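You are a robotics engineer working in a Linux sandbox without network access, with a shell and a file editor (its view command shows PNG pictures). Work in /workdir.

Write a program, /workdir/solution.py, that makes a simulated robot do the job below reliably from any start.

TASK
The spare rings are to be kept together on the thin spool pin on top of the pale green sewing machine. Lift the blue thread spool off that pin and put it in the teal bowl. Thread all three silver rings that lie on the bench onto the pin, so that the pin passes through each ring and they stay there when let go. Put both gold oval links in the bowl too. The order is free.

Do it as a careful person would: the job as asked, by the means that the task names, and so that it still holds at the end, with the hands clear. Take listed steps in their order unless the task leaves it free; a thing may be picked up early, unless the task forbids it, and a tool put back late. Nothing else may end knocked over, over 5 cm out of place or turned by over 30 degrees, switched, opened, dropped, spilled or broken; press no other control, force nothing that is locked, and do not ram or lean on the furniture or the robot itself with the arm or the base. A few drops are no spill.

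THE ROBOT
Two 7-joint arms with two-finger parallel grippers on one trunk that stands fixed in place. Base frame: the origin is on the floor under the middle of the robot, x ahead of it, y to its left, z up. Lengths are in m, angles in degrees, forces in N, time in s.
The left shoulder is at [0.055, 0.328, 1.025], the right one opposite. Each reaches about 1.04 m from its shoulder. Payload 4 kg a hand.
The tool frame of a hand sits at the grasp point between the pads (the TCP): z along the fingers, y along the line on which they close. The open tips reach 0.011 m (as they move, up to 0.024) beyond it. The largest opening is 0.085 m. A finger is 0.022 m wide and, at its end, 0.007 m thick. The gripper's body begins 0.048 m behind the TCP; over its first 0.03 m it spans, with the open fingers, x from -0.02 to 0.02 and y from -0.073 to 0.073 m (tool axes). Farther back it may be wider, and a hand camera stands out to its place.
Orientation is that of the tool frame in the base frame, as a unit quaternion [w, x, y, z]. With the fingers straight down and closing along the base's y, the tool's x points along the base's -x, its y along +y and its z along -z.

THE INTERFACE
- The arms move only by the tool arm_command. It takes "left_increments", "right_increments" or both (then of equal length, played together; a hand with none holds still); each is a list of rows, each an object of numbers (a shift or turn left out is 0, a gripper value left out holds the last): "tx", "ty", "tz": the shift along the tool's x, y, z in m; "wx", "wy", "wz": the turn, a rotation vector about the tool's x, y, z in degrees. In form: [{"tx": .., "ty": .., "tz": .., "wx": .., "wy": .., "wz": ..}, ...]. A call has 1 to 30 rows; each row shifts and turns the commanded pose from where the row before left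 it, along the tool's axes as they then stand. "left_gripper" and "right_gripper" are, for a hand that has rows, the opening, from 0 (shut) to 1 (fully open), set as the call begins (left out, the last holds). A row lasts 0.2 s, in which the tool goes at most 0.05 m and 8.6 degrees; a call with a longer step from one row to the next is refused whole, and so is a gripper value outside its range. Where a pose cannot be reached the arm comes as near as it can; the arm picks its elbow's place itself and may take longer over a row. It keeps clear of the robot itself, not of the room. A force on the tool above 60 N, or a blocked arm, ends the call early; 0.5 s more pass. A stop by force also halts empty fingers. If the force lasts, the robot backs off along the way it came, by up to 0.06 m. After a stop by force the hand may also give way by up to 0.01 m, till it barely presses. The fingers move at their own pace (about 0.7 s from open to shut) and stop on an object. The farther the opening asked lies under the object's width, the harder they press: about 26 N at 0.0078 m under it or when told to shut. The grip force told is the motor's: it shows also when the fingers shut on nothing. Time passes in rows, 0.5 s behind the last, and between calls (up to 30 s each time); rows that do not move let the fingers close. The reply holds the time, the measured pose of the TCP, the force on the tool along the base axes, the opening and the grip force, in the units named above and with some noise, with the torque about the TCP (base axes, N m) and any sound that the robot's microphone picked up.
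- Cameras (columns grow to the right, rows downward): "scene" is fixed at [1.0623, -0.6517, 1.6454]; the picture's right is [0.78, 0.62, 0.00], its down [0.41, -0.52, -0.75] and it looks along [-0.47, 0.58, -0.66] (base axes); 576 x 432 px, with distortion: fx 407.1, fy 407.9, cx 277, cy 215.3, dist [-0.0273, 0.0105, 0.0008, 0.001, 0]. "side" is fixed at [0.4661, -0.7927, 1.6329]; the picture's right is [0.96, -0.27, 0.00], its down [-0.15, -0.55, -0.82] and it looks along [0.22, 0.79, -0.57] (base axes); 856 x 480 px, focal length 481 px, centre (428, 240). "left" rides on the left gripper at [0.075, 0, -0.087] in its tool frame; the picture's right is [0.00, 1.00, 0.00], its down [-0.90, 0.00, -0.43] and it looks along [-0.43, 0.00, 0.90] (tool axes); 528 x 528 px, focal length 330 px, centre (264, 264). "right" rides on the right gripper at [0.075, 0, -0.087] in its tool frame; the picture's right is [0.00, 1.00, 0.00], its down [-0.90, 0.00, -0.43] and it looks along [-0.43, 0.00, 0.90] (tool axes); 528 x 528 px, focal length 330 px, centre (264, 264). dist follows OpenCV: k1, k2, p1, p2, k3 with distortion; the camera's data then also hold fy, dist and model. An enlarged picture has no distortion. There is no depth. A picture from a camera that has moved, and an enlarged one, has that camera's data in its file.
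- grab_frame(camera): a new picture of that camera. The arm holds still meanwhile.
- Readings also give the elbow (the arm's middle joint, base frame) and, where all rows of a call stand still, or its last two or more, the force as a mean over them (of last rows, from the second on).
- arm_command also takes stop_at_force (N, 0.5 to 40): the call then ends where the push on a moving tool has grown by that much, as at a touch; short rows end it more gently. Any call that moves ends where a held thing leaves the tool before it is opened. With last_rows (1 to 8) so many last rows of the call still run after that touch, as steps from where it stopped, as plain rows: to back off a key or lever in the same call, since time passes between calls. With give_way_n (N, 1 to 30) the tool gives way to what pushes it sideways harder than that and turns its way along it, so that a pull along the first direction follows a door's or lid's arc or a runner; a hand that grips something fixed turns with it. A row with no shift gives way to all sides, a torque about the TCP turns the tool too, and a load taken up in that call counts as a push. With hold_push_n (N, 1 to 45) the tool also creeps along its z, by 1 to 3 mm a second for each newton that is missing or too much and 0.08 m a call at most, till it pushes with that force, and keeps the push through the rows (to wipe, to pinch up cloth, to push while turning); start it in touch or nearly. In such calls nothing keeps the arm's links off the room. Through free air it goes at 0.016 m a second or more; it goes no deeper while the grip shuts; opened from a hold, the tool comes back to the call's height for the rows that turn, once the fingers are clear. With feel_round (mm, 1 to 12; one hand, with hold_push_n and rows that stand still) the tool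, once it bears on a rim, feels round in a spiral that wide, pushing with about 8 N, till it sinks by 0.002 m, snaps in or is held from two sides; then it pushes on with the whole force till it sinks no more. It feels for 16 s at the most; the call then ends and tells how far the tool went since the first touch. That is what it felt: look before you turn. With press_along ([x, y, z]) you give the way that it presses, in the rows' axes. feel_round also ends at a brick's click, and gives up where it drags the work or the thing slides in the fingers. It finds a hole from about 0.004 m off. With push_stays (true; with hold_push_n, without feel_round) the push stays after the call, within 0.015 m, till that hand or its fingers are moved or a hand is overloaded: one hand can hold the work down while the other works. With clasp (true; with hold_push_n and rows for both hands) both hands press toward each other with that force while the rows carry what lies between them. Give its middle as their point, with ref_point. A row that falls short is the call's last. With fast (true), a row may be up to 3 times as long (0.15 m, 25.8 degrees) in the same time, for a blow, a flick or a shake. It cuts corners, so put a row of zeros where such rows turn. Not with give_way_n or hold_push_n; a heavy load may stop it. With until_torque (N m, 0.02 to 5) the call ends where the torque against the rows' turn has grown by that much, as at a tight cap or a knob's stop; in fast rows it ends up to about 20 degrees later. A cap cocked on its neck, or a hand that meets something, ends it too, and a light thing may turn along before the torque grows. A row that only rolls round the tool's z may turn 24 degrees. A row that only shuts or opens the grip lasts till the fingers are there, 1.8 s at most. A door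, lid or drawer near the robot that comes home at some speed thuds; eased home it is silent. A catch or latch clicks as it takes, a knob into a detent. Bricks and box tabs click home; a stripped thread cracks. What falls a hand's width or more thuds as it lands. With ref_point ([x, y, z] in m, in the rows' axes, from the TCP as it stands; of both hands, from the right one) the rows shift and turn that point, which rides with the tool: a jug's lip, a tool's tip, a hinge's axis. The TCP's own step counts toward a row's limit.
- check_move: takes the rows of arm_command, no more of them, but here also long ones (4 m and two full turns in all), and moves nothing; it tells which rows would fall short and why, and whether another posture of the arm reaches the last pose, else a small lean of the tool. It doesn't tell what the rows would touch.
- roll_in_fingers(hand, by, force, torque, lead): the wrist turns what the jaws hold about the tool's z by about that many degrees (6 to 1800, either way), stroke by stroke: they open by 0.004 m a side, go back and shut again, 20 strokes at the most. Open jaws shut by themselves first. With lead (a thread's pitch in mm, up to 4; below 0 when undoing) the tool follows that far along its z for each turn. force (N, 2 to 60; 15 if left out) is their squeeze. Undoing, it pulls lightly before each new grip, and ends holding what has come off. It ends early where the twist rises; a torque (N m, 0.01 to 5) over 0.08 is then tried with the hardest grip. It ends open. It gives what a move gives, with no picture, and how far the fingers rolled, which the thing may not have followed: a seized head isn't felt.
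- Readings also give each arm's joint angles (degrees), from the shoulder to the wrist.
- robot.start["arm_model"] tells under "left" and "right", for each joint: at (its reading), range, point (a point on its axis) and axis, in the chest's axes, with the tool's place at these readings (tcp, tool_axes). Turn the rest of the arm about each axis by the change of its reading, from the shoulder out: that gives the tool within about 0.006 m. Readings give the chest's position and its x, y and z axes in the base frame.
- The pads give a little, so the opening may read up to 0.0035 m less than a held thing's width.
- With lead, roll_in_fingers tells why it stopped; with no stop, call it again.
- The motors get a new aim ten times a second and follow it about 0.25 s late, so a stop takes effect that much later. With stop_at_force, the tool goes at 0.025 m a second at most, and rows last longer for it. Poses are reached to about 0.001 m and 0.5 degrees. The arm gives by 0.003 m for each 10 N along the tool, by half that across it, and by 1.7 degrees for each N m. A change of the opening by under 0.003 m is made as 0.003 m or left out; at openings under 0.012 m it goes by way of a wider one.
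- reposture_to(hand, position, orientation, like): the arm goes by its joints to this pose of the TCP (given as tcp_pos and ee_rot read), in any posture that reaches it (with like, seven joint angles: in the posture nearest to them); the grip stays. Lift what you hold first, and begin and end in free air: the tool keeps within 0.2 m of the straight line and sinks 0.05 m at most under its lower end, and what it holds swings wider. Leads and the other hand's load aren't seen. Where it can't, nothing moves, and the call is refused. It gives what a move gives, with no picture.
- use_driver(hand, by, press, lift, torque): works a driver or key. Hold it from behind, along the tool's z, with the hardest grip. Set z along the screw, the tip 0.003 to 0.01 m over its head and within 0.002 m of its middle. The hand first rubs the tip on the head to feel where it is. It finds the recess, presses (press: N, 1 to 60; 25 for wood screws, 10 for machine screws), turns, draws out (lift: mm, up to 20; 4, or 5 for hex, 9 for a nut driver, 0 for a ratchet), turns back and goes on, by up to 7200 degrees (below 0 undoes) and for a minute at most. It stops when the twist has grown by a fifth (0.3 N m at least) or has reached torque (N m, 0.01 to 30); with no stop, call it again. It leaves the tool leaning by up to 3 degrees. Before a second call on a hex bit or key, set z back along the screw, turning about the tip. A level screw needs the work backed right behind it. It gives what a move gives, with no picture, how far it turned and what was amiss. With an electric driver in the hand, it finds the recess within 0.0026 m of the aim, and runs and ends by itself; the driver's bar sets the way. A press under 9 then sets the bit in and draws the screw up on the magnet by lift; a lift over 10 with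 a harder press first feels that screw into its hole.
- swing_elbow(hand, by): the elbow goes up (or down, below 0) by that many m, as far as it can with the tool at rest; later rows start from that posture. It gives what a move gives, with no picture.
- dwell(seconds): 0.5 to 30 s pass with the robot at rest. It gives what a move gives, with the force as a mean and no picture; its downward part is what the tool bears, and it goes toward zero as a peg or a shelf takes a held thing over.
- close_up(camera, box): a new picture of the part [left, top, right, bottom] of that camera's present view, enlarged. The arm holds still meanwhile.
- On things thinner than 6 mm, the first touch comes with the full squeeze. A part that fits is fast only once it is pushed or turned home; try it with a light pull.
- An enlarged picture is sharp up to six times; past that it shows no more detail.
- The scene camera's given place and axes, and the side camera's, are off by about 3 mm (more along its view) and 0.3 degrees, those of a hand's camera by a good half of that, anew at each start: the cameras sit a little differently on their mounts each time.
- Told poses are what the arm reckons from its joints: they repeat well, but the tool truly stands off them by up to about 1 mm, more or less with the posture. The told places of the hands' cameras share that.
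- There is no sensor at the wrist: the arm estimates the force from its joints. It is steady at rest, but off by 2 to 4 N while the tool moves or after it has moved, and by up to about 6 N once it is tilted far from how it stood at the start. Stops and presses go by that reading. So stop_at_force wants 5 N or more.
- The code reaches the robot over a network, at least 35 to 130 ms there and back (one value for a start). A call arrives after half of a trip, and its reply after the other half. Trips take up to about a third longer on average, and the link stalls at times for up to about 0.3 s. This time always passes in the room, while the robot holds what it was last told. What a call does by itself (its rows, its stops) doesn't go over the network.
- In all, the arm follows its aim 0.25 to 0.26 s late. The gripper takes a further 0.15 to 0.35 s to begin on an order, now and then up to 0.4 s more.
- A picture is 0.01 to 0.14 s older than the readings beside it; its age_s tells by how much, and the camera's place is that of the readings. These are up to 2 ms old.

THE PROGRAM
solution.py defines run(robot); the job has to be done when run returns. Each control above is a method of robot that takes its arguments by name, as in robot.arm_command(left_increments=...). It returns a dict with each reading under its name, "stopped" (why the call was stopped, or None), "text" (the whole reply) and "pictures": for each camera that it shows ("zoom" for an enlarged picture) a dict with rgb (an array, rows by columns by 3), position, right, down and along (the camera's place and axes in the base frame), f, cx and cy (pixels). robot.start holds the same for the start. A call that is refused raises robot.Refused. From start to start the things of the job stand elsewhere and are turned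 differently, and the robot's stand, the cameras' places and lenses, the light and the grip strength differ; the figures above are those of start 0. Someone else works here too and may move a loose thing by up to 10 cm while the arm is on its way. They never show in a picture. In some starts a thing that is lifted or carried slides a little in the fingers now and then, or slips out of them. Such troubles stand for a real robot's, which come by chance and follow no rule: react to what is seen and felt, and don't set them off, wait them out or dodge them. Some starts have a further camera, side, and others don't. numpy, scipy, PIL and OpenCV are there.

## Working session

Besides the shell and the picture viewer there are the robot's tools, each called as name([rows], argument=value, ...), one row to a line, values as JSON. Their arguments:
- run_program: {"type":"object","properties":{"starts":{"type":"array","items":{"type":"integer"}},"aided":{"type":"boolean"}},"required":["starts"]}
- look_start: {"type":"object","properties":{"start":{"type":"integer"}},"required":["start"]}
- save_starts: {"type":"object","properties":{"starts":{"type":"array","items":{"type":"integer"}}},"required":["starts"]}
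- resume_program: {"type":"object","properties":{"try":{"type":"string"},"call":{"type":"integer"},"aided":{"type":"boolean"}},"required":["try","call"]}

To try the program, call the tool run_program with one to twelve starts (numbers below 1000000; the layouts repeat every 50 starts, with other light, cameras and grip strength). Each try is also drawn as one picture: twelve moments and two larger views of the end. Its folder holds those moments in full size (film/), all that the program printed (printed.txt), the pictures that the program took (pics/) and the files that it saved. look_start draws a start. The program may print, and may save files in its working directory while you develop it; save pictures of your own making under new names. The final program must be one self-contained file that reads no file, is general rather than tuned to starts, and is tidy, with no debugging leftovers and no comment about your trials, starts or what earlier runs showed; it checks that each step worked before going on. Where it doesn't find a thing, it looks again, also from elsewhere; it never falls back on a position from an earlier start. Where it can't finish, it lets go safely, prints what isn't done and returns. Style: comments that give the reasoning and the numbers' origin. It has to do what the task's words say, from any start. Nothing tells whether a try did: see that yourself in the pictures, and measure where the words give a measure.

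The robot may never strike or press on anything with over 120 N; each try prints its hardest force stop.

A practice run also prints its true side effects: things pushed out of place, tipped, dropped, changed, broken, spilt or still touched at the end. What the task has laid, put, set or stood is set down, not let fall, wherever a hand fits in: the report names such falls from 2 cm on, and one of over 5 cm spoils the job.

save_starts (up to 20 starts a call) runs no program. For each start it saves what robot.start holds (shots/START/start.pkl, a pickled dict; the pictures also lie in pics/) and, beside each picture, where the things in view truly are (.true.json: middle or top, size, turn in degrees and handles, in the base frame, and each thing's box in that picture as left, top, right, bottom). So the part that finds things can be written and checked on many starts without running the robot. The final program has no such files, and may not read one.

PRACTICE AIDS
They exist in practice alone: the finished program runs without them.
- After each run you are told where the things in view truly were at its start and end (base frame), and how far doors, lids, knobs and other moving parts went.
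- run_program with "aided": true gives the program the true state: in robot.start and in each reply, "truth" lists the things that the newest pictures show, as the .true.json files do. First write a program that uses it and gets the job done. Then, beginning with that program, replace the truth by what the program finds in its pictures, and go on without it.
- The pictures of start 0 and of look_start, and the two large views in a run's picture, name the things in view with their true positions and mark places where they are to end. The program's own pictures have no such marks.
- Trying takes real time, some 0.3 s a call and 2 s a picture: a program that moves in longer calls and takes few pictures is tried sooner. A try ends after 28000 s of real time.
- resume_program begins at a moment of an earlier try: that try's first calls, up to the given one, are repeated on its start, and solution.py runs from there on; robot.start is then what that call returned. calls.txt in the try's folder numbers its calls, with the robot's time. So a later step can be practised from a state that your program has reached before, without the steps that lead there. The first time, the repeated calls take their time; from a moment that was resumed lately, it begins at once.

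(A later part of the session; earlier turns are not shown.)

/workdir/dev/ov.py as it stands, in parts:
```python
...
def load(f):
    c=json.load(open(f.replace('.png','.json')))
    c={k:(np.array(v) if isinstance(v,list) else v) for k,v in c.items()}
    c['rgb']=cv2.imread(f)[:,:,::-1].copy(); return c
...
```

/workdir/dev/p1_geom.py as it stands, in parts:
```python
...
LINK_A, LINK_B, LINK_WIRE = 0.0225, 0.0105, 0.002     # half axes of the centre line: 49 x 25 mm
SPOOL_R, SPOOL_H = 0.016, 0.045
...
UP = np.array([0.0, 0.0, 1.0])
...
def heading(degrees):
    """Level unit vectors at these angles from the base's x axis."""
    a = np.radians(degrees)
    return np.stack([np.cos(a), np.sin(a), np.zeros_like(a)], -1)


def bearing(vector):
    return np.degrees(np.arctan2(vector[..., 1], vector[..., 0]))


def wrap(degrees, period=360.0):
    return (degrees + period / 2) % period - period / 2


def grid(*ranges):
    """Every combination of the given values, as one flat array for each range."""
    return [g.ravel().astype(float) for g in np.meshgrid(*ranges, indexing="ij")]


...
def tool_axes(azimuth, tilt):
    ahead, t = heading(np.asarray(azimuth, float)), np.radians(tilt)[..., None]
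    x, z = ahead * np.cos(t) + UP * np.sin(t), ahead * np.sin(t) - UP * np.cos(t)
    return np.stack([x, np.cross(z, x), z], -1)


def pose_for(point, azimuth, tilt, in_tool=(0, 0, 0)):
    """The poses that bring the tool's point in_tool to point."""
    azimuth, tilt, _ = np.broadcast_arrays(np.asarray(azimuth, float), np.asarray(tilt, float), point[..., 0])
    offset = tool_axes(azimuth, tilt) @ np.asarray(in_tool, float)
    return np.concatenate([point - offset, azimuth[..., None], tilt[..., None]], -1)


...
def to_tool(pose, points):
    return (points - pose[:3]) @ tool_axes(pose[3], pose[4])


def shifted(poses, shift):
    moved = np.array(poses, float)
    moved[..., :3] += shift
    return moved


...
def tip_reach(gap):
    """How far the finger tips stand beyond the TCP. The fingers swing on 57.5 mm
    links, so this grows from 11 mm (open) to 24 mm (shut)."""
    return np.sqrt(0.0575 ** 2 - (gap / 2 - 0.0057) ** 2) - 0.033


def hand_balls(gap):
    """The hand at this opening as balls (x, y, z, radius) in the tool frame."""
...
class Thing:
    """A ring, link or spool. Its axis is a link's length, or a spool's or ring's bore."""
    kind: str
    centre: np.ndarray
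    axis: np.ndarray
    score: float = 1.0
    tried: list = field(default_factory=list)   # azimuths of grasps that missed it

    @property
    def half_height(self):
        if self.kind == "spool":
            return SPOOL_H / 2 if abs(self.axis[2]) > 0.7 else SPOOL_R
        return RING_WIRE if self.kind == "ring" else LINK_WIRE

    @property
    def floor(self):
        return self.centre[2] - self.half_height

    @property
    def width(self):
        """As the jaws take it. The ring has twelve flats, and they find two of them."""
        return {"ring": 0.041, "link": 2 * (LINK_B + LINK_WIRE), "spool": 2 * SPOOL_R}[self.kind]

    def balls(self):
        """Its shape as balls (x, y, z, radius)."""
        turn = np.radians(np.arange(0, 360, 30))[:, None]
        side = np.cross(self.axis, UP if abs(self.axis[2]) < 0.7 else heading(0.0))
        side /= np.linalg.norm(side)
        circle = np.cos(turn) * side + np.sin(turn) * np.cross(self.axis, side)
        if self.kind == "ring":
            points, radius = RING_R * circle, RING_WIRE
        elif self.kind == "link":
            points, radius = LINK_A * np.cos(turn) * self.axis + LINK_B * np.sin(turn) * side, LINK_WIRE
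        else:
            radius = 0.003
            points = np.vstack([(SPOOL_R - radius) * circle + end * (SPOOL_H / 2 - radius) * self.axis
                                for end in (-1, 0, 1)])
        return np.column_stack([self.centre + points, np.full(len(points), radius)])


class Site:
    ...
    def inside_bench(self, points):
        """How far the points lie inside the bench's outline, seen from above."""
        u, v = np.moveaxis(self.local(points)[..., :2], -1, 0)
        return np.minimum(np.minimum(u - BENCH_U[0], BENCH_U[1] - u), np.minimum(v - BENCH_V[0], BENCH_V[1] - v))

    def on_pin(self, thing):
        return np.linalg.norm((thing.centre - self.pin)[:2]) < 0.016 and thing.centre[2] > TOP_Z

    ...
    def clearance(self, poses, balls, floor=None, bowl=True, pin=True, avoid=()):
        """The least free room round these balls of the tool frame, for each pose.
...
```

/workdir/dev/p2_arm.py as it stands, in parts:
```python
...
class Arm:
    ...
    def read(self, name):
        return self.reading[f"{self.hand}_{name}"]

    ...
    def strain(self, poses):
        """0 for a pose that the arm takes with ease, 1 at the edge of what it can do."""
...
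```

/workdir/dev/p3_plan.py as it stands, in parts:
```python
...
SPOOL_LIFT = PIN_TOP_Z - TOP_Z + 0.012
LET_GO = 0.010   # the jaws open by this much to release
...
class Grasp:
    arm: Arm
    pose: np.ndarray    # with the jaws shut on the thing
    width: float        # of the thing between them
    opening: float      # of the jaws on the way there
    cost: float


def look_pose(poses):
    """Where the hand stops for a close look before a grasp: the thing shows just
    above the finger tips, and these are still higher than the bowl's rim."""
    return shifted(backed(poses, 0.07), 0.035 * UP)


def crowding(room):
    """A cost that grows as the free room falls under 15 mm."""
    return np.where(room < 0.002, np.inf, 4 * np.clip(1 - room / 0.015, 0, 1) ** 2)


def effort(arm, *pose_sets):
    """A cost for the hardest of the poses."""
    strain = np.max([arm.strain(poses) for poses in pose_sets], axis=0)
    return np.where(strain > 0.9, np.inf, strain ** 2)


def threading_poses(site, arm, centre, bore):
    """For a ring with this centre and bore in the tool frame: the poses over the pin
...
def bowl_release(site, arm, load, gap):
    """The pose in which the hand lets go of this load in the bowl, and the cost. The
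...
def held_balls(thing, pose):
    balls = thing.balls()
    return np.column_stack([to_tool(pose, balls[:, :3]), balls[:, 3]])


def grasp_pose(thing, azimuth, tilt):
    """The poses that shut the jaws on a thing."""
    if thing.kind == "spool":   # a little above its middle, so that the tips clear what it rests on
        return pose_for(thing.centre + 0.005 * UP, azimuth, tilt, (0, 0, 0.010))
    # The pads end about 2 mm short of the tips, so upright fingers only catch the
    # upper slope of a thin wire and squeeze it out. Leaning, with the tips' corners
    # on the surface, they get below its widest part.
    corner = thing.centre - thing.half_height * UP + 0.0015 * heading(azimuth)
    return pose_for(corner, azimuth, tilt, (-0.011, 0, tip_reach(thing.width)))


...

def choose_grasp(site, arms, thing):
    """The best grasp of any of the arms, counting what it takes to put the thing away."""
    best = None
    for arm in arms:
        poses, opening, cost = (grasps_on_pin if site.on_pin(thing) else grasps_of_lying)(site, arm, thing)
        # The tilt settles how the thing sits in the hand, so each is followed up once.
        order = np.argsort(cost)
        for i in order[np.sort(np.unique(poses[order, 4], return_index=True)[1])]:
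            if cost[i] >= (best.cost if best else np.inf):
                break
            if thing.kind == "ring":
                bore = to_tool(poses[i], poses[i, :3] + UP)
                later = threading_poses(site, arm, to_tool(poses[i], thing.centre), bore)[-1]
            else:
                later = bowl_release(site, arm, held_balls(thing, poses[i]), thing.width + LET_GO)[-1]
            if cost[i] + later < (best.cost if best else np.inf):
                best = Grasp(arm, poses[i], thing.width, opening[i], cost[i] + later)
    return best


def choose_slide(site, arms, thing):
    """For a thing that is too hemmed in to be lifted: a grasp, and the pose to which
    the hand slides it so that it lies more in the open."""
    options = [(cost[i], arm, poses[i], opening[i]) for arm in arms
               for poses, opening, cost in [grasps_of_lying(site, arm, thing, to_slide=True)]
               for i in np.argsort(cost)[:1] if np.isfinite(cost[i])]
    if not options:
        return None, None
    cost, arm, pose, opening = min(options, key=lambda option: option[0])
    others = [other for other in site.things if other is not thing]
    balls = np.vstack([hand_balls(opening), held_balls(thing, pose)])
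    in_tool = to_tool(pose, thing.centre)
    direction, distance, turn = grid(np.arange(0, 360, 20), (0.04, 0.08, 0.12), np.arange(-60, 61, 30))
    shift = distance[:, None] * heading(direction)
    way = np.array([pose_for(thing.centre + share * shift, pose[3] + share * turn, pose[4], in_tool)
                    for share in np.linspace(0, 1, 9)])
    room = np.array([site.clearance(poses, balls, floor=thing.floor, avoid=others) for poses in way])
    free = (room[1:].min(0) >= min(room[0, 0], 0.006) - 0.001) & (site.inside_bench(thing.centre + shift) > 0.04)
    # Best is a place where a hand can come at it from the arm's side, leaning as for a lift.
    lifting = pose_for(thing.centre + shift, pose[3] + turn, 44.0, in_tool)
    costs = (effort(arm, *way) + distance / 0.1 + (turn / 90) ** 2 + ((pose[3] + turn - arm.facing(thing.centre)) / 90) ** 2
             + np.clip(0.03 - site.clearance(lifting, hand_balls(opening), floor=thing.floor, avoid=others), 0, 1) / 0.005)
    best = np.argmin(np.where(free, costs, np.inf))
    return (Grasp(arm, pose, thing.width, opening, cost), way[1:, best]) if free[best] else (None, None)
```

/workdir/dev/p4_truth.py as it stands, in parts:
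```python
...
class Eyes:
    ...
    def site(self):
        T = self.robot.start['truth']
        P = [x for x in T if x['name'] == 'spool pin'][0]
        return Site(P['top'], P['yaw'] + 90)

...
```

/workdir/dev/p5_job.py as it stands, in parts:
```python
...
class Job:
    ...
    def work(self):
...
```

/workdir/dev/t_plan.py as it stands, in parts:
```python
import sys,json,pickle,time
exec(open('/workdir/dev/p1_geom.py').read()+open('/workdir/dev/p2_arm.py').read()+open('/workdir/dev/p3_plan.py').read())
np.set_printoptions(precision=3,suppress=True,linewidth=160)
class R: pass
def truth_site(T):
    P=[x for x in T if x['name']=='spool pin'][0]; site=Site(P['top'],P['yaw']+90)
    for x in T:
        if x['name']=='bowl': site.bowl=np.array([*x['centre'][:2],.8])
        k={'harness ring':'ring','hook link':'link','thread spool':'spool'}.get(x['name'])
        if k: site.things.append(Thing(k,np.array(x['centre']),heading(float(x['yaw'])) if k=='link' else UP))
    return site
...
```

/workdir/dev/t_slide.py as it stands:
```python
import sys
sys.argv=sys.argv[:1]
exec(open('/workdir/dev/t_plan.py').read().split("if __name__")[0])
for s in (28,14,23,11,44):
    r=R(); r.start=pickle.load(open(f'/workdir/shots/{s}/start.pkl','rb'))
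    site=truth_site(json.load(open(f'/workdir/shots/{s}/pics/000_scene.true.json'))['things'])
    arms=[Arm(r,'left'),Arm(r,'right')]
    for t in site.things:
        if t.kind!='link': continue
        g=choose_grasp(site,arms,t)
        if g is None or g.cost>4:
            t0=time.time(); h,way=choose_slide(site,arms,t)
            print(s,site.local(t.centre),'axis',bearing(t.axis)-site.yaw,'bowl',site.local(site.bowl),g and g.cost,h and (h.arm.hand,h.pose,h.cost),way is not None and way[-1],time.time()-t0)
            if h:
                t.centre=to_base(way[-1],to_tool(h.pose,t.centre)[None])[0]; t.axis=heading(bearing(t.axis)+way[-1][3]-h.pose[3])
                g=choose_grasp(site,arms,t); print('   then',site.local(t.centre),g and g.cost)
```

```bash
cd /workdir; python3 - <<'E'
s=open('/workdir/dev/p3_plan.py').read()
old=s[s.index("def grasp_pose("):s.index("def choose_grasp(")]
new='''def grasp_pose(thing, azimuth, tilt, width):
    """The poses that shut the jaws on a thing."""
    if thing.kind == "spool":   # a little above its middle, so that the tips clear what it rests on
        return pose_for(thing.centre + 0.005 * UP, azimuth, tilt, (0, 0, 0.010))
    # Upright fingers only catch the upper slope of a thin wire and squeeze it out.
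    # Leaning, with the corners of the tips on the surface, they get at its widest part.
    corner = thing.centre - thing.half_height * UP + 0.0015 * heading(azimuth)
    in_tool = np.where(np.asarray(tilt)[..., None] < 0, [0.011, 0, tip_reach(width)], [-0.011, 0, tip_reach(width)])
    return pose_for(corner, azimuth, tilt, in_tool)


def grasps_of_lying(site, arm, thing, to_slide=False, endwise=False):
    """Grasps on a thing that lies or stands on a surface, the best first."""
    facing = arm.facing(thing.centre)
    # A link is held from 30 degrees of tilt on, the thicker ring also with less.
    # For sliding a thing along the bench any grip will do.
    least, best = (-8, 8) if to_slide else {"link": (32, 44), "ring": (20, 44), "spool": (0, 15)}[thing.kind]
    tilts = np.arange(least, 57, 4)
    width = thing.length if endwise else thing.width
    if abs(thing.axis[2]) > 0.7:   # round from above
        azimuth, tilt = grid(facing + np.arange(-130, 131, 10), tilts)
        cost = np.zeros_like(tilt)
    else:   # across its length it settles in the jaws by itself, end to end it does not
        half_turn, skew, tilt = grid((0, 180), np.arange(-20, 21, 5) / (1 + endwise), tilts)
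        azimuth = facing + wrap(bearing(thing.axis) + 90 * endwise + half_turn + skew - facing)
        cost = (skew / 12) ** 2 + 2 * endwise
    poses = grasp_pose(thing, azimuth, tilt, width)
    cost += effort(arm, poses, look_pose(poses)) + ((tilt - best) / 15) ** 2 + ((azimuth - facing) / 100) ** 2
    for missed in thing.tried:
        cost += 2 * np.exp(-(wrap(azimuth - missed, 180) / 25) ** 2)
    poses, cost = poses[np.isfinite(cost)], cost[np.isfinite(cost)]
    others = [] if to_slide else [other for other in site.things if other is not thing]
    grasps = []
    for spare in (0.016, 0.009):   # 8 mm a side, in a tight place 4.5
        room = np.min([site.clearance(poses + share * (look_pose(poses) - poses), hand_balls(width + spare),
                                      floor=thing.floor, avoid=others) for share in (0, 0.15, 0.5, 1)], axis=0)
        grasps += [Grasp(arm, pose, width, width + spare, total)
                   for pose, total in zip(poses, cost + crowding(room) + (spare < 0.01)) if np.isfinite(total)]
    return sorted(grasps, key=lambda grasp: grasp.cost)


def grasps_on_pin(site, arm, spool):
    """The same for the spool on its pin, which has to come straight up by the pin's length."""
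    facing = arm.facing(spool.centre)
    azimuth, tilt = grid(facing + np.arange(-30, 31, 10), np.arange(20, 81, 2))
    poses, opening = grasp_pose(spool, azimuth, tilt, spool.width), spool.width + 0.024
    cost = (effort(arm, poses, shifted(poses, SPOOL_LIFT * UP)) + (tilt / 70) ** 2 + ((azimuth - facing) / 40) ** 2
            + crowding(site.clearance(poses, hand_balls(opening), pin=False)) / 2)
    return [Grasp(arm, poses[i], spool.width, opening, cost[i]) for i in np.argsort(cost) if np.isfinite(cost[i])]


'''
s=s.replace(old,new)
old=s[s.index("    best = None\n    for arm in arms:"):s.index("    others = [other for other in site.things if other is not thing]\n    balls = np.vstack")]
new='''    best = None
    for arm in arms:
        tilts = set()   # the tilt settles how the thing sits in the hand, so each is followed up once
        for grasp in (grasps_on_pin if site.on_pin(thing) else grasps_of_lying)(site, arm, thing):
            if best and grasp.cost >= best.cost:
                break
            if grasp.pose[4] in tilts:
                continue
            tilts.add(grasp.pose[4])
            if thing.kind == "ring":
                bore = to_tool(grasp.pose, grasp.pose[:3] + UP)
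                grasp.cost += threading_poses(site, arm, to_tool(grasp.pose, thing.centre), bore)[-1]
            else:
                grasp.cost += bowl_release(site, arm, held_balls(thing, grasp.pose), thing.width + LET_GO)[-1]
            if grasp.cost < (best.cost if best else np.inf):
                best = grasp
    return best


def choose_slide(site, arms, thing):
    """For a thing that is too hemmed in to be lifted: a grasp with the way along
    which the hand slides it, so that it comes to lie more in the open."""
    grasps = [grasp for arm in arms for endwise in (False, True)
              for grasp in grasps_of_lying(site, arm, thing, True, endwise)[:1]]
    if not grasps:
        return None
    grasp = min(grasps, key=lambda grasp: grasp.cost)
    arm, pose = grasp.arm, grasp.pose
'''
s=s.replace(old,new)
old=s[s.index("    balls = np.vstack([hand_balls(opening), held_balls(thing, pose)])"):]
new='''    balls = np.vstack([hand_balls(grasp.opening), held_balls(thing, pose)])
    direction, distance, turn = grid(np.arange(0, 360, 20), (0.04, 0.08, 0.12), np.arange(-60, 61, 30))
    shift = distance[:, None] * heading(direction)
    way = np.array([pose_for(thing.centre + share * shift, pose[3] + share * turn, pose[4], to_tool(pose, thing.centre))
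                    for share in np.linspace(0, 1, 9)])
    room = np.array([site.clearance(poses, balls, floor=thing.floor, avoid=others) for poses in way])
    free = (room.min(0) >= min(room[0, 0], 0.006) - 0.001) & (site.inside_bench(thing.centre + shift) > 0.04)
    # The farther it ends from everything, up to a hand's width, the more ways there are to lift it.
    open_space = site.clearance(pose_for(thing.centre + shift + 0.02 * UP, 0, 0), np.zeros((1, 4)), floor=thing.floor)
    cost = effort(arm, *way) + distance / 0.1 + (turn / 60) ** 2 + np.clip(0.09 - open_space, 0, 1) / 0.015
    best = np.argmin(np.where(free, cost, np.inf))
    grasp.slide = way[1:, best]
    return grasp if free[best] and np.isfinite(cost[best]) else None
'''
s=s.replace(old,new)
s=s.replace("    cost: float\n","    cost: float\n    slide: np.ndarray = None   # the poses through which the thing is slid instead of lifted\n")
open('/workdir/dev/p3_plan.py','w').write(s)
s=open('/workdir/dev/p1_geom.py').read()
s=s.replace("offset = tool_axes(azimuth, tilt) @ np.asarray(in_tool, float)","offset = (tool_axes(azimuth, tilt) @ np.asarray(in_tool, float)[..., None])[..., 0]")
s=s.replace('''    def balls(self):
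        """Its shape''','''    @property
    def length(self):
        return {"ring": self.width, "link": 2 * (LINK_A + LINK_WIRE), "spool": SPOOL_H}[self.kind]

    def balls(self):
        """Its shape''')
open('/workdir/dev/p1_geom.py','w').write(s)
s=open('/workdir/dev/t_slide.py').read()
s=s.replace("h,way=choose_slide(site,arms,t)","h=choose_slide(site,arms,t); way=h and h.slide")
open('/workdir/dev/t_slide.py','w').write(s)
E
python3 dev/t_slide.py; python3 dev/t_plan.py 0 22
```

```text
28 [-0.121  0.209  0.802] axis -88.0 bowl [-0.165  0.317  0.8  ] None None False 0.655914306640625
14 [-0.219  0.196  0.802] axis -1.0 bowl [-0.277  0.301  0.8  ] 7.027888737195649 ('left', array([ 0.727,  0.196,  0.825, -1.   ,  4.   ]), np.float64(0.21927498457566086)) [ 0.72   0.156  0.825 -1.     4.   ] 1.0207033157348633
   then [-0.226  0.157  0.802] 0.5826571454235502
23 [-0.12  -0.046  0.802] axis 103.0 bowl [-0.221  0.257  0.8  ] 7.8650729460068085 ('left', array([ 0.645,  0.439,  0.824, 48.   , 28.   ]), np.float64(5.194475030149435)) [ 0.57   0.412  0.824 48.    28.   ] 0.9483985900878906
   then [-0.192 -0.012  0.802] 0.7929920308190471
11 [-0.211  0.129  0.802] axis 162.0 bowl [-0.22   0.247  0.8  ] 4.745513027447052 ('left', array([  0.734,   0.125,   0.825, -23.   ,   4.   ]), np.float64(1.1032873700248909)) [  0.703   0.099   0.825 -23.      4.   ] 0.9159266948699951
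   then [-0.242  0.103  0.802] 0.5634149939852432
44 [-0.255  0.054  0.802] axis 153.0 bowl [-0.279  0.18   0.8  ] 4.231747902019141 ('left', array([  0.638,  -0.   ,   0.825, -27.   ,   8.   ]), np.float64(0.0007629723702159456)) [  0.607  -0.026   0.825 -27.      8.   ] 1.3737552165985107
   then [-0.286  0.028  0.802] 0.6131742846690669
0 link [-0.323  0.08 ] right rel az 21 tilt 44 skew 0 open 0.041 cost 0.6 bowl tilt 15 h 0.013 cost 0.6 1.8s
0 link [-0.208  0.249] right rel az -17 tilt 32 skew -5 open 0.041 cost 1.6 bowl tilt 10 h 0.011 cost 0.4 0.5s
0 ring [-0.011 -0.233] right rel az 0 tilt 48 skew 0 open 0.057 cost 0.2 pin tilt 54 cost 0.1 0.2s
0 ring [-0.262 -0.142] right rel az -20 tilt 44 skew 0 open 0.057 cost 0.2 pin tilt 54 cost 0.2 0.6s
0 ring [-0.121 -0.223] right rel az 0 tilt 48 skew 0 open 0.057 cost 0.2 pin tilt 54 cost 0.1 0.4s
0 spool [0. 0.] left rel az 0 tilt 70 skew 0 open 0.056 cost 2.3 bowl tilt 5 h 0.023 cost 1.3 4.7s
22 link [-0.272 -0.019] left rel az -27 tilt 32 skew -0 open 0.041 cost 1.7 bowl tilt 10 h 0.011 cost 0.4 0.9s
22 link [-0.352  0.003] left rel az 51 tilt 32 skew 5 open 0.041 cost 2.3 bowl tilt 10 h 0.011 cost 0.4 1.9s
22 ring [-0.004 -0.166] left rel az 50 tilt 44 skew 0 open 0.057 cost 0.3 pin tilt 44 cost 0.0 0.2s
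22 ring [-0.016 -0.25 ] left rel az 10 tilt 44 skew 0 open 0.057 cost 0.0 pin tilt 44 cost 0.0 0.2s
22 ring [-0.183 -0.08 ] left rel az -30 tilt 44 skew 0 open 0.057 cost 0.1 pin tilt 44 cost 0.0 0.4s
22 spool [0. 0.] left rel az 0 tilt 22 skew 0 open 0.056 cost 1.8 bowl tilt 10 h 0.025 cost 1.6 4.7s
```

```bash
cd /workdir; cat > /tmp/t.py <<'E'
import sys
sys.argv=sys.argv[:1]
exec(open('/workdir/dev/t_plan.py').read().split("if __name__")[0])
s=28
r=R(); r.start=pickle.load(open(f'/workdir/shots/{s}/start.pkl','rb'))
site=truth_site(json.load(open(f'/workdir/shots/{s}/pics/000_scene.true.json'))['things'])
arm=Arm(r,'left'); t=[t for t in site.things if t.kind=='link' and t.centre[1]>.7][0]
print(arm.facing(t.centre),site.yaw,np.linalg.norm((t.centre-arm.shoulder)[:2]))
for az,w in ((47,.049),(137,.025),(-43,.025),(92,.04)):
  for tilt in (-8,0,8,16,24,32,44):
    p=grasp_pose(t,np.array([az*1.]),np.array([tilt*1.]),w); B=hand_balls(w+.009)
    out=[]
    for sh in (0,.5,1):
        q=p+sh*(look_pose(p)-p)
        c=np.array([site.clearance(q,b[None],floor=.8)[0] for b in B]); out.append('%.3f %s'%(c.min(),B[c.argmin()]))
    print(az,tilt,arm.strain(p),*out)
E
python3 /tmp/t.py
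```

```text
46.88207053126507 45.0 0.538257206175635
47 -8 [0.] -0.021 [ 0.055 -0.028 -0.155  0.025] -0.026 [ 0.055 -0.028 -0.155  0.025] -0.045 [ 0.082  0.    -0.102  0.022]
47 0 [0.] -0.019 [ 0.055 -0.028 -0.155  0.025] -0.019 [ 0.055 -0.028 -0.155  0.025] -0.041 [ 0.082  0.    -0.102  0.022]
47 8 [0.] -0.011 [ 0.082  0.    -0.102  0.022] -0.018 [ 0.082  0.    -0.102  0.022] -0.013 [ 0.082  0.    -0.102  0.022]
47 16 [0.] -0.006 [-0.007 -0.056 -0.041  0.007] 0.006 [ 0.082  0.    -0.102  0.022] 0.015 [ 0.082  0.    -0.102  0.022]
47 24 [0.] -0.009 [-0.007 -0.056 -0.041  0.007] 0.013 [-0.001 -0.037  0.006  0.007] 0.044 [ 0.082  0.    -0.102  0.022]
47 32 [0.] -0.009 [-0.007 -0.056 -0.041  0.007] 0.010 [-0.001 -0.037  0.006  0.007] 0.040 [-0.007 -0.033  0.016  0.004]
47 44 [0.456] -0.010 [-0.007 -0.056 -0.041  0.007] 0.006 [-0.001 -0.037  0.006  0.007] 0.032 [-0.007 -0.033  0.016  0.004]
137 -8 [0.103] -0.005 [-0.001  0.029 -0.017  0.007] 0.006 [ 0.007  0.06  -0.072  0.007] 0.007 [ 0.007  0.06  -0.072  0.007]
137 0 [0.146] -0.005 [-0.007  0.042 -0.028  0.007] 0.007 [ 0.007  0.06  -0.072  0.007] 0.007 [ 0.007  0.06  -0.072  0.007]
137 8 [0.229] -0.005 [-0.007  0.042 -0.028  0.007] 0.008 [-0.007  0.021  0.019  0.004] 0.008 [-0.007  0.06  -0.072  0.007]
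137 16 [0.309] -0.006 [-0.007  0.042 -0.028  0.007] 0.008 [-0.007  0.021  0.019  0.004] 0.007 [-0.007  0.06  -0.072  0.007]
137 24 [0.385] -0.008 [-0.007  0.042 -0.028  0.007] 0.007 [-0.007  0.021  0.019  0.004] 0.007 [-0.007  0.06  -0.072  0.007]
137 32 [0.454] -0.011 [-0.007  0.042 -0.028  0.007] 0.006 [-0.007  0.021  0.019  0.004] 0.006 [-0.007  0.06  -0.072  0.007]
137 44 [0.542] -0.017 [-0.007  0.042 -0.028  0.007] -0.004 [ 0.    0.   -0.31  0.06] 0.011 [ 0.007  0.06  -0.072  0.007]
-43 -8 [0.099] -0.005 [ 0.007 -0.042 -0.028  0.007] 0.008 [ 0.007 -0.021  0.019  0.004] 0.008 [ 0.007 -0.06  -0.072  0.007]
-43 0 [0.143] -0.006 [ 0.001 -0.029 -0.017  0.007] 0.008 [ 0.007 -0.021  0.019  0.004] 0.008 [ 0.007 -0.06  -0.072  0.007]
-43 8 [0.225] -0.005 [ 0.001 -0.029 -0.017  0.007] 0.006 [-0.007 -0.06  -0.072  0.007] 0.007 [-0.007 -0.06  -0.072  0.007]
-43 16 [0.305] -0.006 [-0.007 -0.042 -0.028  0.007] 0.006 [ 0.007 -0.06  -0.072  0.007] 0.007 [ 0.007 -0.06  -0.072  0.007]
-43 24 [0.381] -0.008 [-0.007 -0.042 -0.028  0.007] 0.007 [ 0.007 -0.06  -0.072  0.007] 0.008 [ 0.007 -0.06  -0.072  0.007]
-43 32 [0.45] -0.011 [-0.007 -0.042 -0.028  0.007] 0.007 [-0.007 -0.021  0.019  0.004] 0.008 [ 0.007 -0.06  -0.072  0.007]
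-43 44 [0.539] -0.017 [-0.007 -0.042 -0.028  0.007] 0.005 [-0.001 -0.025  0.009  0.007] 0.017 [ 0.007 -0.057 -0.063  0.007]
92 -8 [0.] -0.020 [ 0.055  0.028 -0.155  0.025] -0.023 [ 0.055  0.028 -0.155  0.025] -0.021 [ 0.055  0.028 -0.155  0.025]
92 0 [0.] -0.019 [ 0.055  0.028 -0.155  0.025] -0.019 [ 0.055  0.028 -0.155  0.025] -0.014 [ 0.082  0.    -0.102  0.022]
92 8 [0.] -0.008 [ 0.013  0.032 -0.023  0.007] 0.002 [ 0.082  0.    -0.102  0.022] 0.006 [ 0.082  0.    -0.102  0.022]
92 16 [0.] -0.006 [ 0.013  0.032 -0.023  0.007] 0.008 [0.007 0.029 0.017 0.004] 0.026 [ 0.082  0.    -0.102  0.022]
92 24 [0.] -0.005 [0.007 0.029 0.017 0.004] 0.011 [0.007 0.029 0.017 0.004] 0.046 [ 0.082  0.    -0.102  0.022]
92 32 [0.] -0.004 [0.007 0.029 0.017 0.004] 0.013 [0.007 0.029 0.017 0.004] 0.057 [-0.007  0.029  0.017  0.004]
92 44 [0.] -0.001 [0.007 0.029 0.017 0.004] 0.017 [0.007 0.029 0.017 0.004] 0.056 [-0.007  0.029  0.017  0.004]
```

```bash
cd /workdir; python3 - <<'E'
s=open('/workdir/dev/p3_plan.py').read()
old=s[s.index("def grasp_pose("):s.index("def grasps_on_pin(")]
new='''def grasp_pose(thing, azimuth, tilt, width):
    """The poses that shut the jaws to this width on a thing."""
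    if thing.kind == "spool":   # a little above its middle, so that the tips clear what it rests on
        return pose_for(thing.centre + 0.005 * UP, azimuth, tilt, (0, 0, 0.010))
    # Upright fingers only catch the upper slope of a thin wire and squeeze it out.
    # Leaning, with the corners of the tips on the surface, they get at its widest part.
    corner = thing.centre - thing.half_height * UP + 0.0015 * heading(azimuth)
    return pose_for(corner, azimuth, tilt, (-0.011, 0, tip_reach(width)))


def approach_room(site, thing, poses, gap):
    """The free room round the hand on its way down to a thing."""
    others = [other for other in site.things if other is not thing and gap > 0]
    return np.min([site.clearance(poses + share * (look_pose(poses) - poses), hand_balls(gap),
                                  floor=thing.floor, avoid=others) for share in (0, 0.15, 0.5, 1)], axis=0)


def grasps_of_lying(site, arm, thing):
    """Grasps on a thing that lies or stands on a surface, the best first."""
    facing = arm.facing(thing.centre)
    # A link is held from 30 degrees of tilt on, the thicker ring also with less.
    least, best = {"link": (32, 44), "ring": (20, 44), "spool": (0, 15)}[thing.kind]
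    tilts = np.arange(least, 57, 4)
    if abs(thing.axis[2]) > 0.7:   # round from above
        ways = [(thing.width, facing + np.arange(-130, 131, 10), np.zeros(27))]
    else:   # across its length, where it settles in the jaws by itself
        half_turn, skew = grid((0, 180), np.arange(-20, 21, 5))
        along = bearing(thing.axis) + half_turn + skew
        ways = [(thing.width, along, (skew / 12) ** 2)]
        if thing.kind == "spool":   # or by its flat ends
            ways.append((SPOOL_H, along + 90, 1 + (skew / 8) ** 2))
    grasps = []
    for width, azimuths, costs in ways:
        azimuth, tilt = grid(facing + wrap(azimuths - facing), tilts)
        poses = grasp_pose(thing, azimuth, tilt, width)
        cost = (np.repeat(costs, len(tilts)) + effort(arm, poses, look_pose(poses))
                + ((tilt - best) / 15) ** 2 + ((azimuth - facing) / 100) ** 2 + thing.dislike(azimuth))
        poses, cost = poses[np.isfinite(cost)], cost[np.isfinite(cost)]
        for spare, extra in ((0.016, 0), (0.009, 1)):   # 8 mm a side, in a tight place 4.5
            total = cost + extra + crowding(approach_room(site, thing, poses, width + spare))
            grasps += [Grasp(arm, pose, width, width + spare, c) for pose, c in zip(poses, total) if np.isfinite(c)]
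    return sorted(grasps, key=lambda grasp: grasp.cost)


'''
s=s.replace(old,new)
s=s.replace("held_balls(thing, grasp.pose), thing.width + LET_GO)","held_balls(thing, grasp.pose), grasp.width + LET_GO)")
old=s[s.index("def choose_slide("):]
new='''def choose_drag(site, arms, thing):
    """For a ring or link that is too hemmed in to be lifted: the shut fingers, which
    need less room, reach into its hole and draw it out into the open."""
    options = []
    for arm in arms:
        azimuth, tilt = grid(arm.facing(thing.centre) + np.arange(-120, 121, 15), (16, 24, 32, 44))
        poses = grasp_pose(thing, azimuth, tilt, 0)
        cost = (effort(arm, poses, look_pose(poses)) + crowding(approach_room(site, thing, poses, 0))
                + ((azimuth - arm.facing(thing.centre)) / 100) ** 2 + thing.dislike(azimuth))
        if thing.kind == "link":   # the two tips side by side fit best along its length
            cost += np.cos(np.radians(azimuth - bearing(thing.axis))) ** 2
        options.append(Grasp(arm, poses[np.argmin(cost)], 0, 0, cost.min()))
    drag = min(options, key=lambda option: option.cost)
    others = [other for other in site.things if other is not thing]
    direction, distance = grid(np.arange(0, 360, 15), (0.05, 0.08, 0.11, 0.14))
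    shift = distance[:, None] * heading(direction)
    way = drag.pose + np.linspace(0, 1, 9)[:, None, None] * np.pad(shift, ((0, 0), (0, 2)))
    balls = np.vstack([hand_balls(0), held_balls(thing, drag.pose)])
    room = site.clearance(way, balls, floor=thing.floor, avoid=others)
    free = (room.min(0) >= min(room[0, 0], 0.006) - 0.001) & (site.inside_bench(thing.centre + shift) > 0.04)
    # The farther it ends from everything, up to a hand's width, the more ways there are to lift it.
    space = site.clearance(pose_for(thing.centre + shift + 0.03 * UP, 0, 0), np.zeros((1, 4)), floor=thing.floor)
    cost = np.where(free, effort(drag.arm, *way) + distance / 0.1 + np.clip(0.09 - space, 0, 1) / 0.012, np.inf)
    drag.drag_to = way[-1, np.argmin(cost)]
    return drag if np.isfinite(drag.cost + cost.min()) else None
'''
s=s.replace(old,new)
s=s.replace("    slide: np.ndarray = None   # the poses through which the thing is slid instead of lifted\n","    drag_to: np.ndarray = None   # where the hand draws the thing, if it is not to be lifted\n")
open('/workdir/dev/p3_plan.py','w').write(s)
s=open('/workdir/dev/p1_geom.py').read()
old=s[s.index("    @property\n    def length"):s.index('    def balls(self):\n        """Its shape')]
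s=s.replace(old,'''    def dislike(self, azimuth):
        """A cost for coming at it once more from a side that did not work."""
        return sum(2 * np.exp(-(wrap(azimuth - missed, 180) / 25) ** 2) for missed in self.tried)

''')
open('/workdir/dev/p1_geom.py','w').write(s)
s=open('/workdir/dev/t_slide.py').read()
s=s.replace("h=choose_slide(site,arms,t); way=h and h.slide","h=choose_drag(site,arms,t); way=h and [h.drag_to]")
s=s.replace("t.axis=heading(bearing(t.axis)+way[-1][3]-h.pose[3])","t.axis=heading(bearing(way[-1]-h.pose))")
open('/workdir/dev/t_slide.py','w').write(s)
E
python3 dev/t_slide.py; python3 dev/t_plan.py 0
```

```text
28 [-0.121  0.209  0.802] axis -88.0 bowl [-0.165  0.317  0.8  ] None ('left', array([ 0.426,  0.716,  0.825, 76.882, 44.   ]), np.float64(0.34574635010712645)) [ 0.406  0.639  0.825 76.882 44.   ] 0.2742345333099365
   then [-0.19   0.169  0.802] 0.9120610165831597
14 [-0.219  0.196  0.802] axis -1.0 bowl [-0.277  0.301  0.8  ] 7.027888737195649 ('right', array([ 0.713,  0.189,  0.825, 68.717, 44.   ]), np.float64(0.2101680538753793)) [ 0.688  0.146  0.825 68.717 44.   ] 0.26780271530151367
   then [-0.244  0.153  0.802] 1.244814879498728
23 [-0.12  -0.046  0.802] axis 103.0 bowl [-0.221  0.257  0.8  ] 7.8650729460068085 ('left', array([ 0.638,  0.433,  0.825, 40.462, 44.   ]), np.float64(0.2388463701245576)) [ 0.582  0.377  0.825 40.462 44.   ] 0.27352380752563477
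   then [-0.2   -0.046  0.802] 0.7806298753434154
11 [-0.211  0.129  0.802] axis 162.0 bowl [-0.22   0.247  0.8  ] 4.745513027447052 ('right', array([ 0.721,  0.122,  0.825, 64.649, 44.   ]), np.float64(0.10637094516955876)) [ 0.685  0.087  0.825 64.649 44.   ] 0.2565011978149414
   then [-0.246  0.094  0.802] 1.0181939552628987
44 [-0.255  0.054  0.802] axis 153.0 bowl [-0.279  0.18   0.8  ] 4.231747902019141 ('right', array([ 0.633,  0.009,  0.826, 60.364, 16.   ]), np.float64(0.09211446302322984)) [ 0.589 -0.016  0.826 60.364 16.   ] 0.27068328857421875
   then [-0.298  0.029  0.802] 0.5631405438303068
0 link [-0.323  0.08 ] right rel az 21 tilt 44 skew 0 open 0.041 cost 0.6 bowl tilt 15 h 0.013 cost 0.6 1.8s
0 link [-0.208  0.249] right rel az -17 tilt 32 skew -5 open 0.041 cost 1.6 bowl tilt 10 h 0.011 cost 0.4 0.5s
0 ring [-0.011 -0.233] right rel az 0 tilt 48 skew 0 open 0.057 cost 0.2 pin tilt 54 cost 0.1 0.2s
0 ring [-0.262 -0.142] right rel az -20 tilt 44 skew 0 open 0.057 cost 0.2 pin tilt 54 cost 0.2 0.6s
0 ring [-0.121 -0.223] right rel az 0 tilt 48 skew 0 open 0.057 cost 0.2 pin tilt 54 cost 0.1 0.4s
0 spool [0. 0.] left rel az 0 tilt 70 skew 0 open 0.056 cost 2.3 bowl tilt 5 h 0.023 cost 1.3 4.7s
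```

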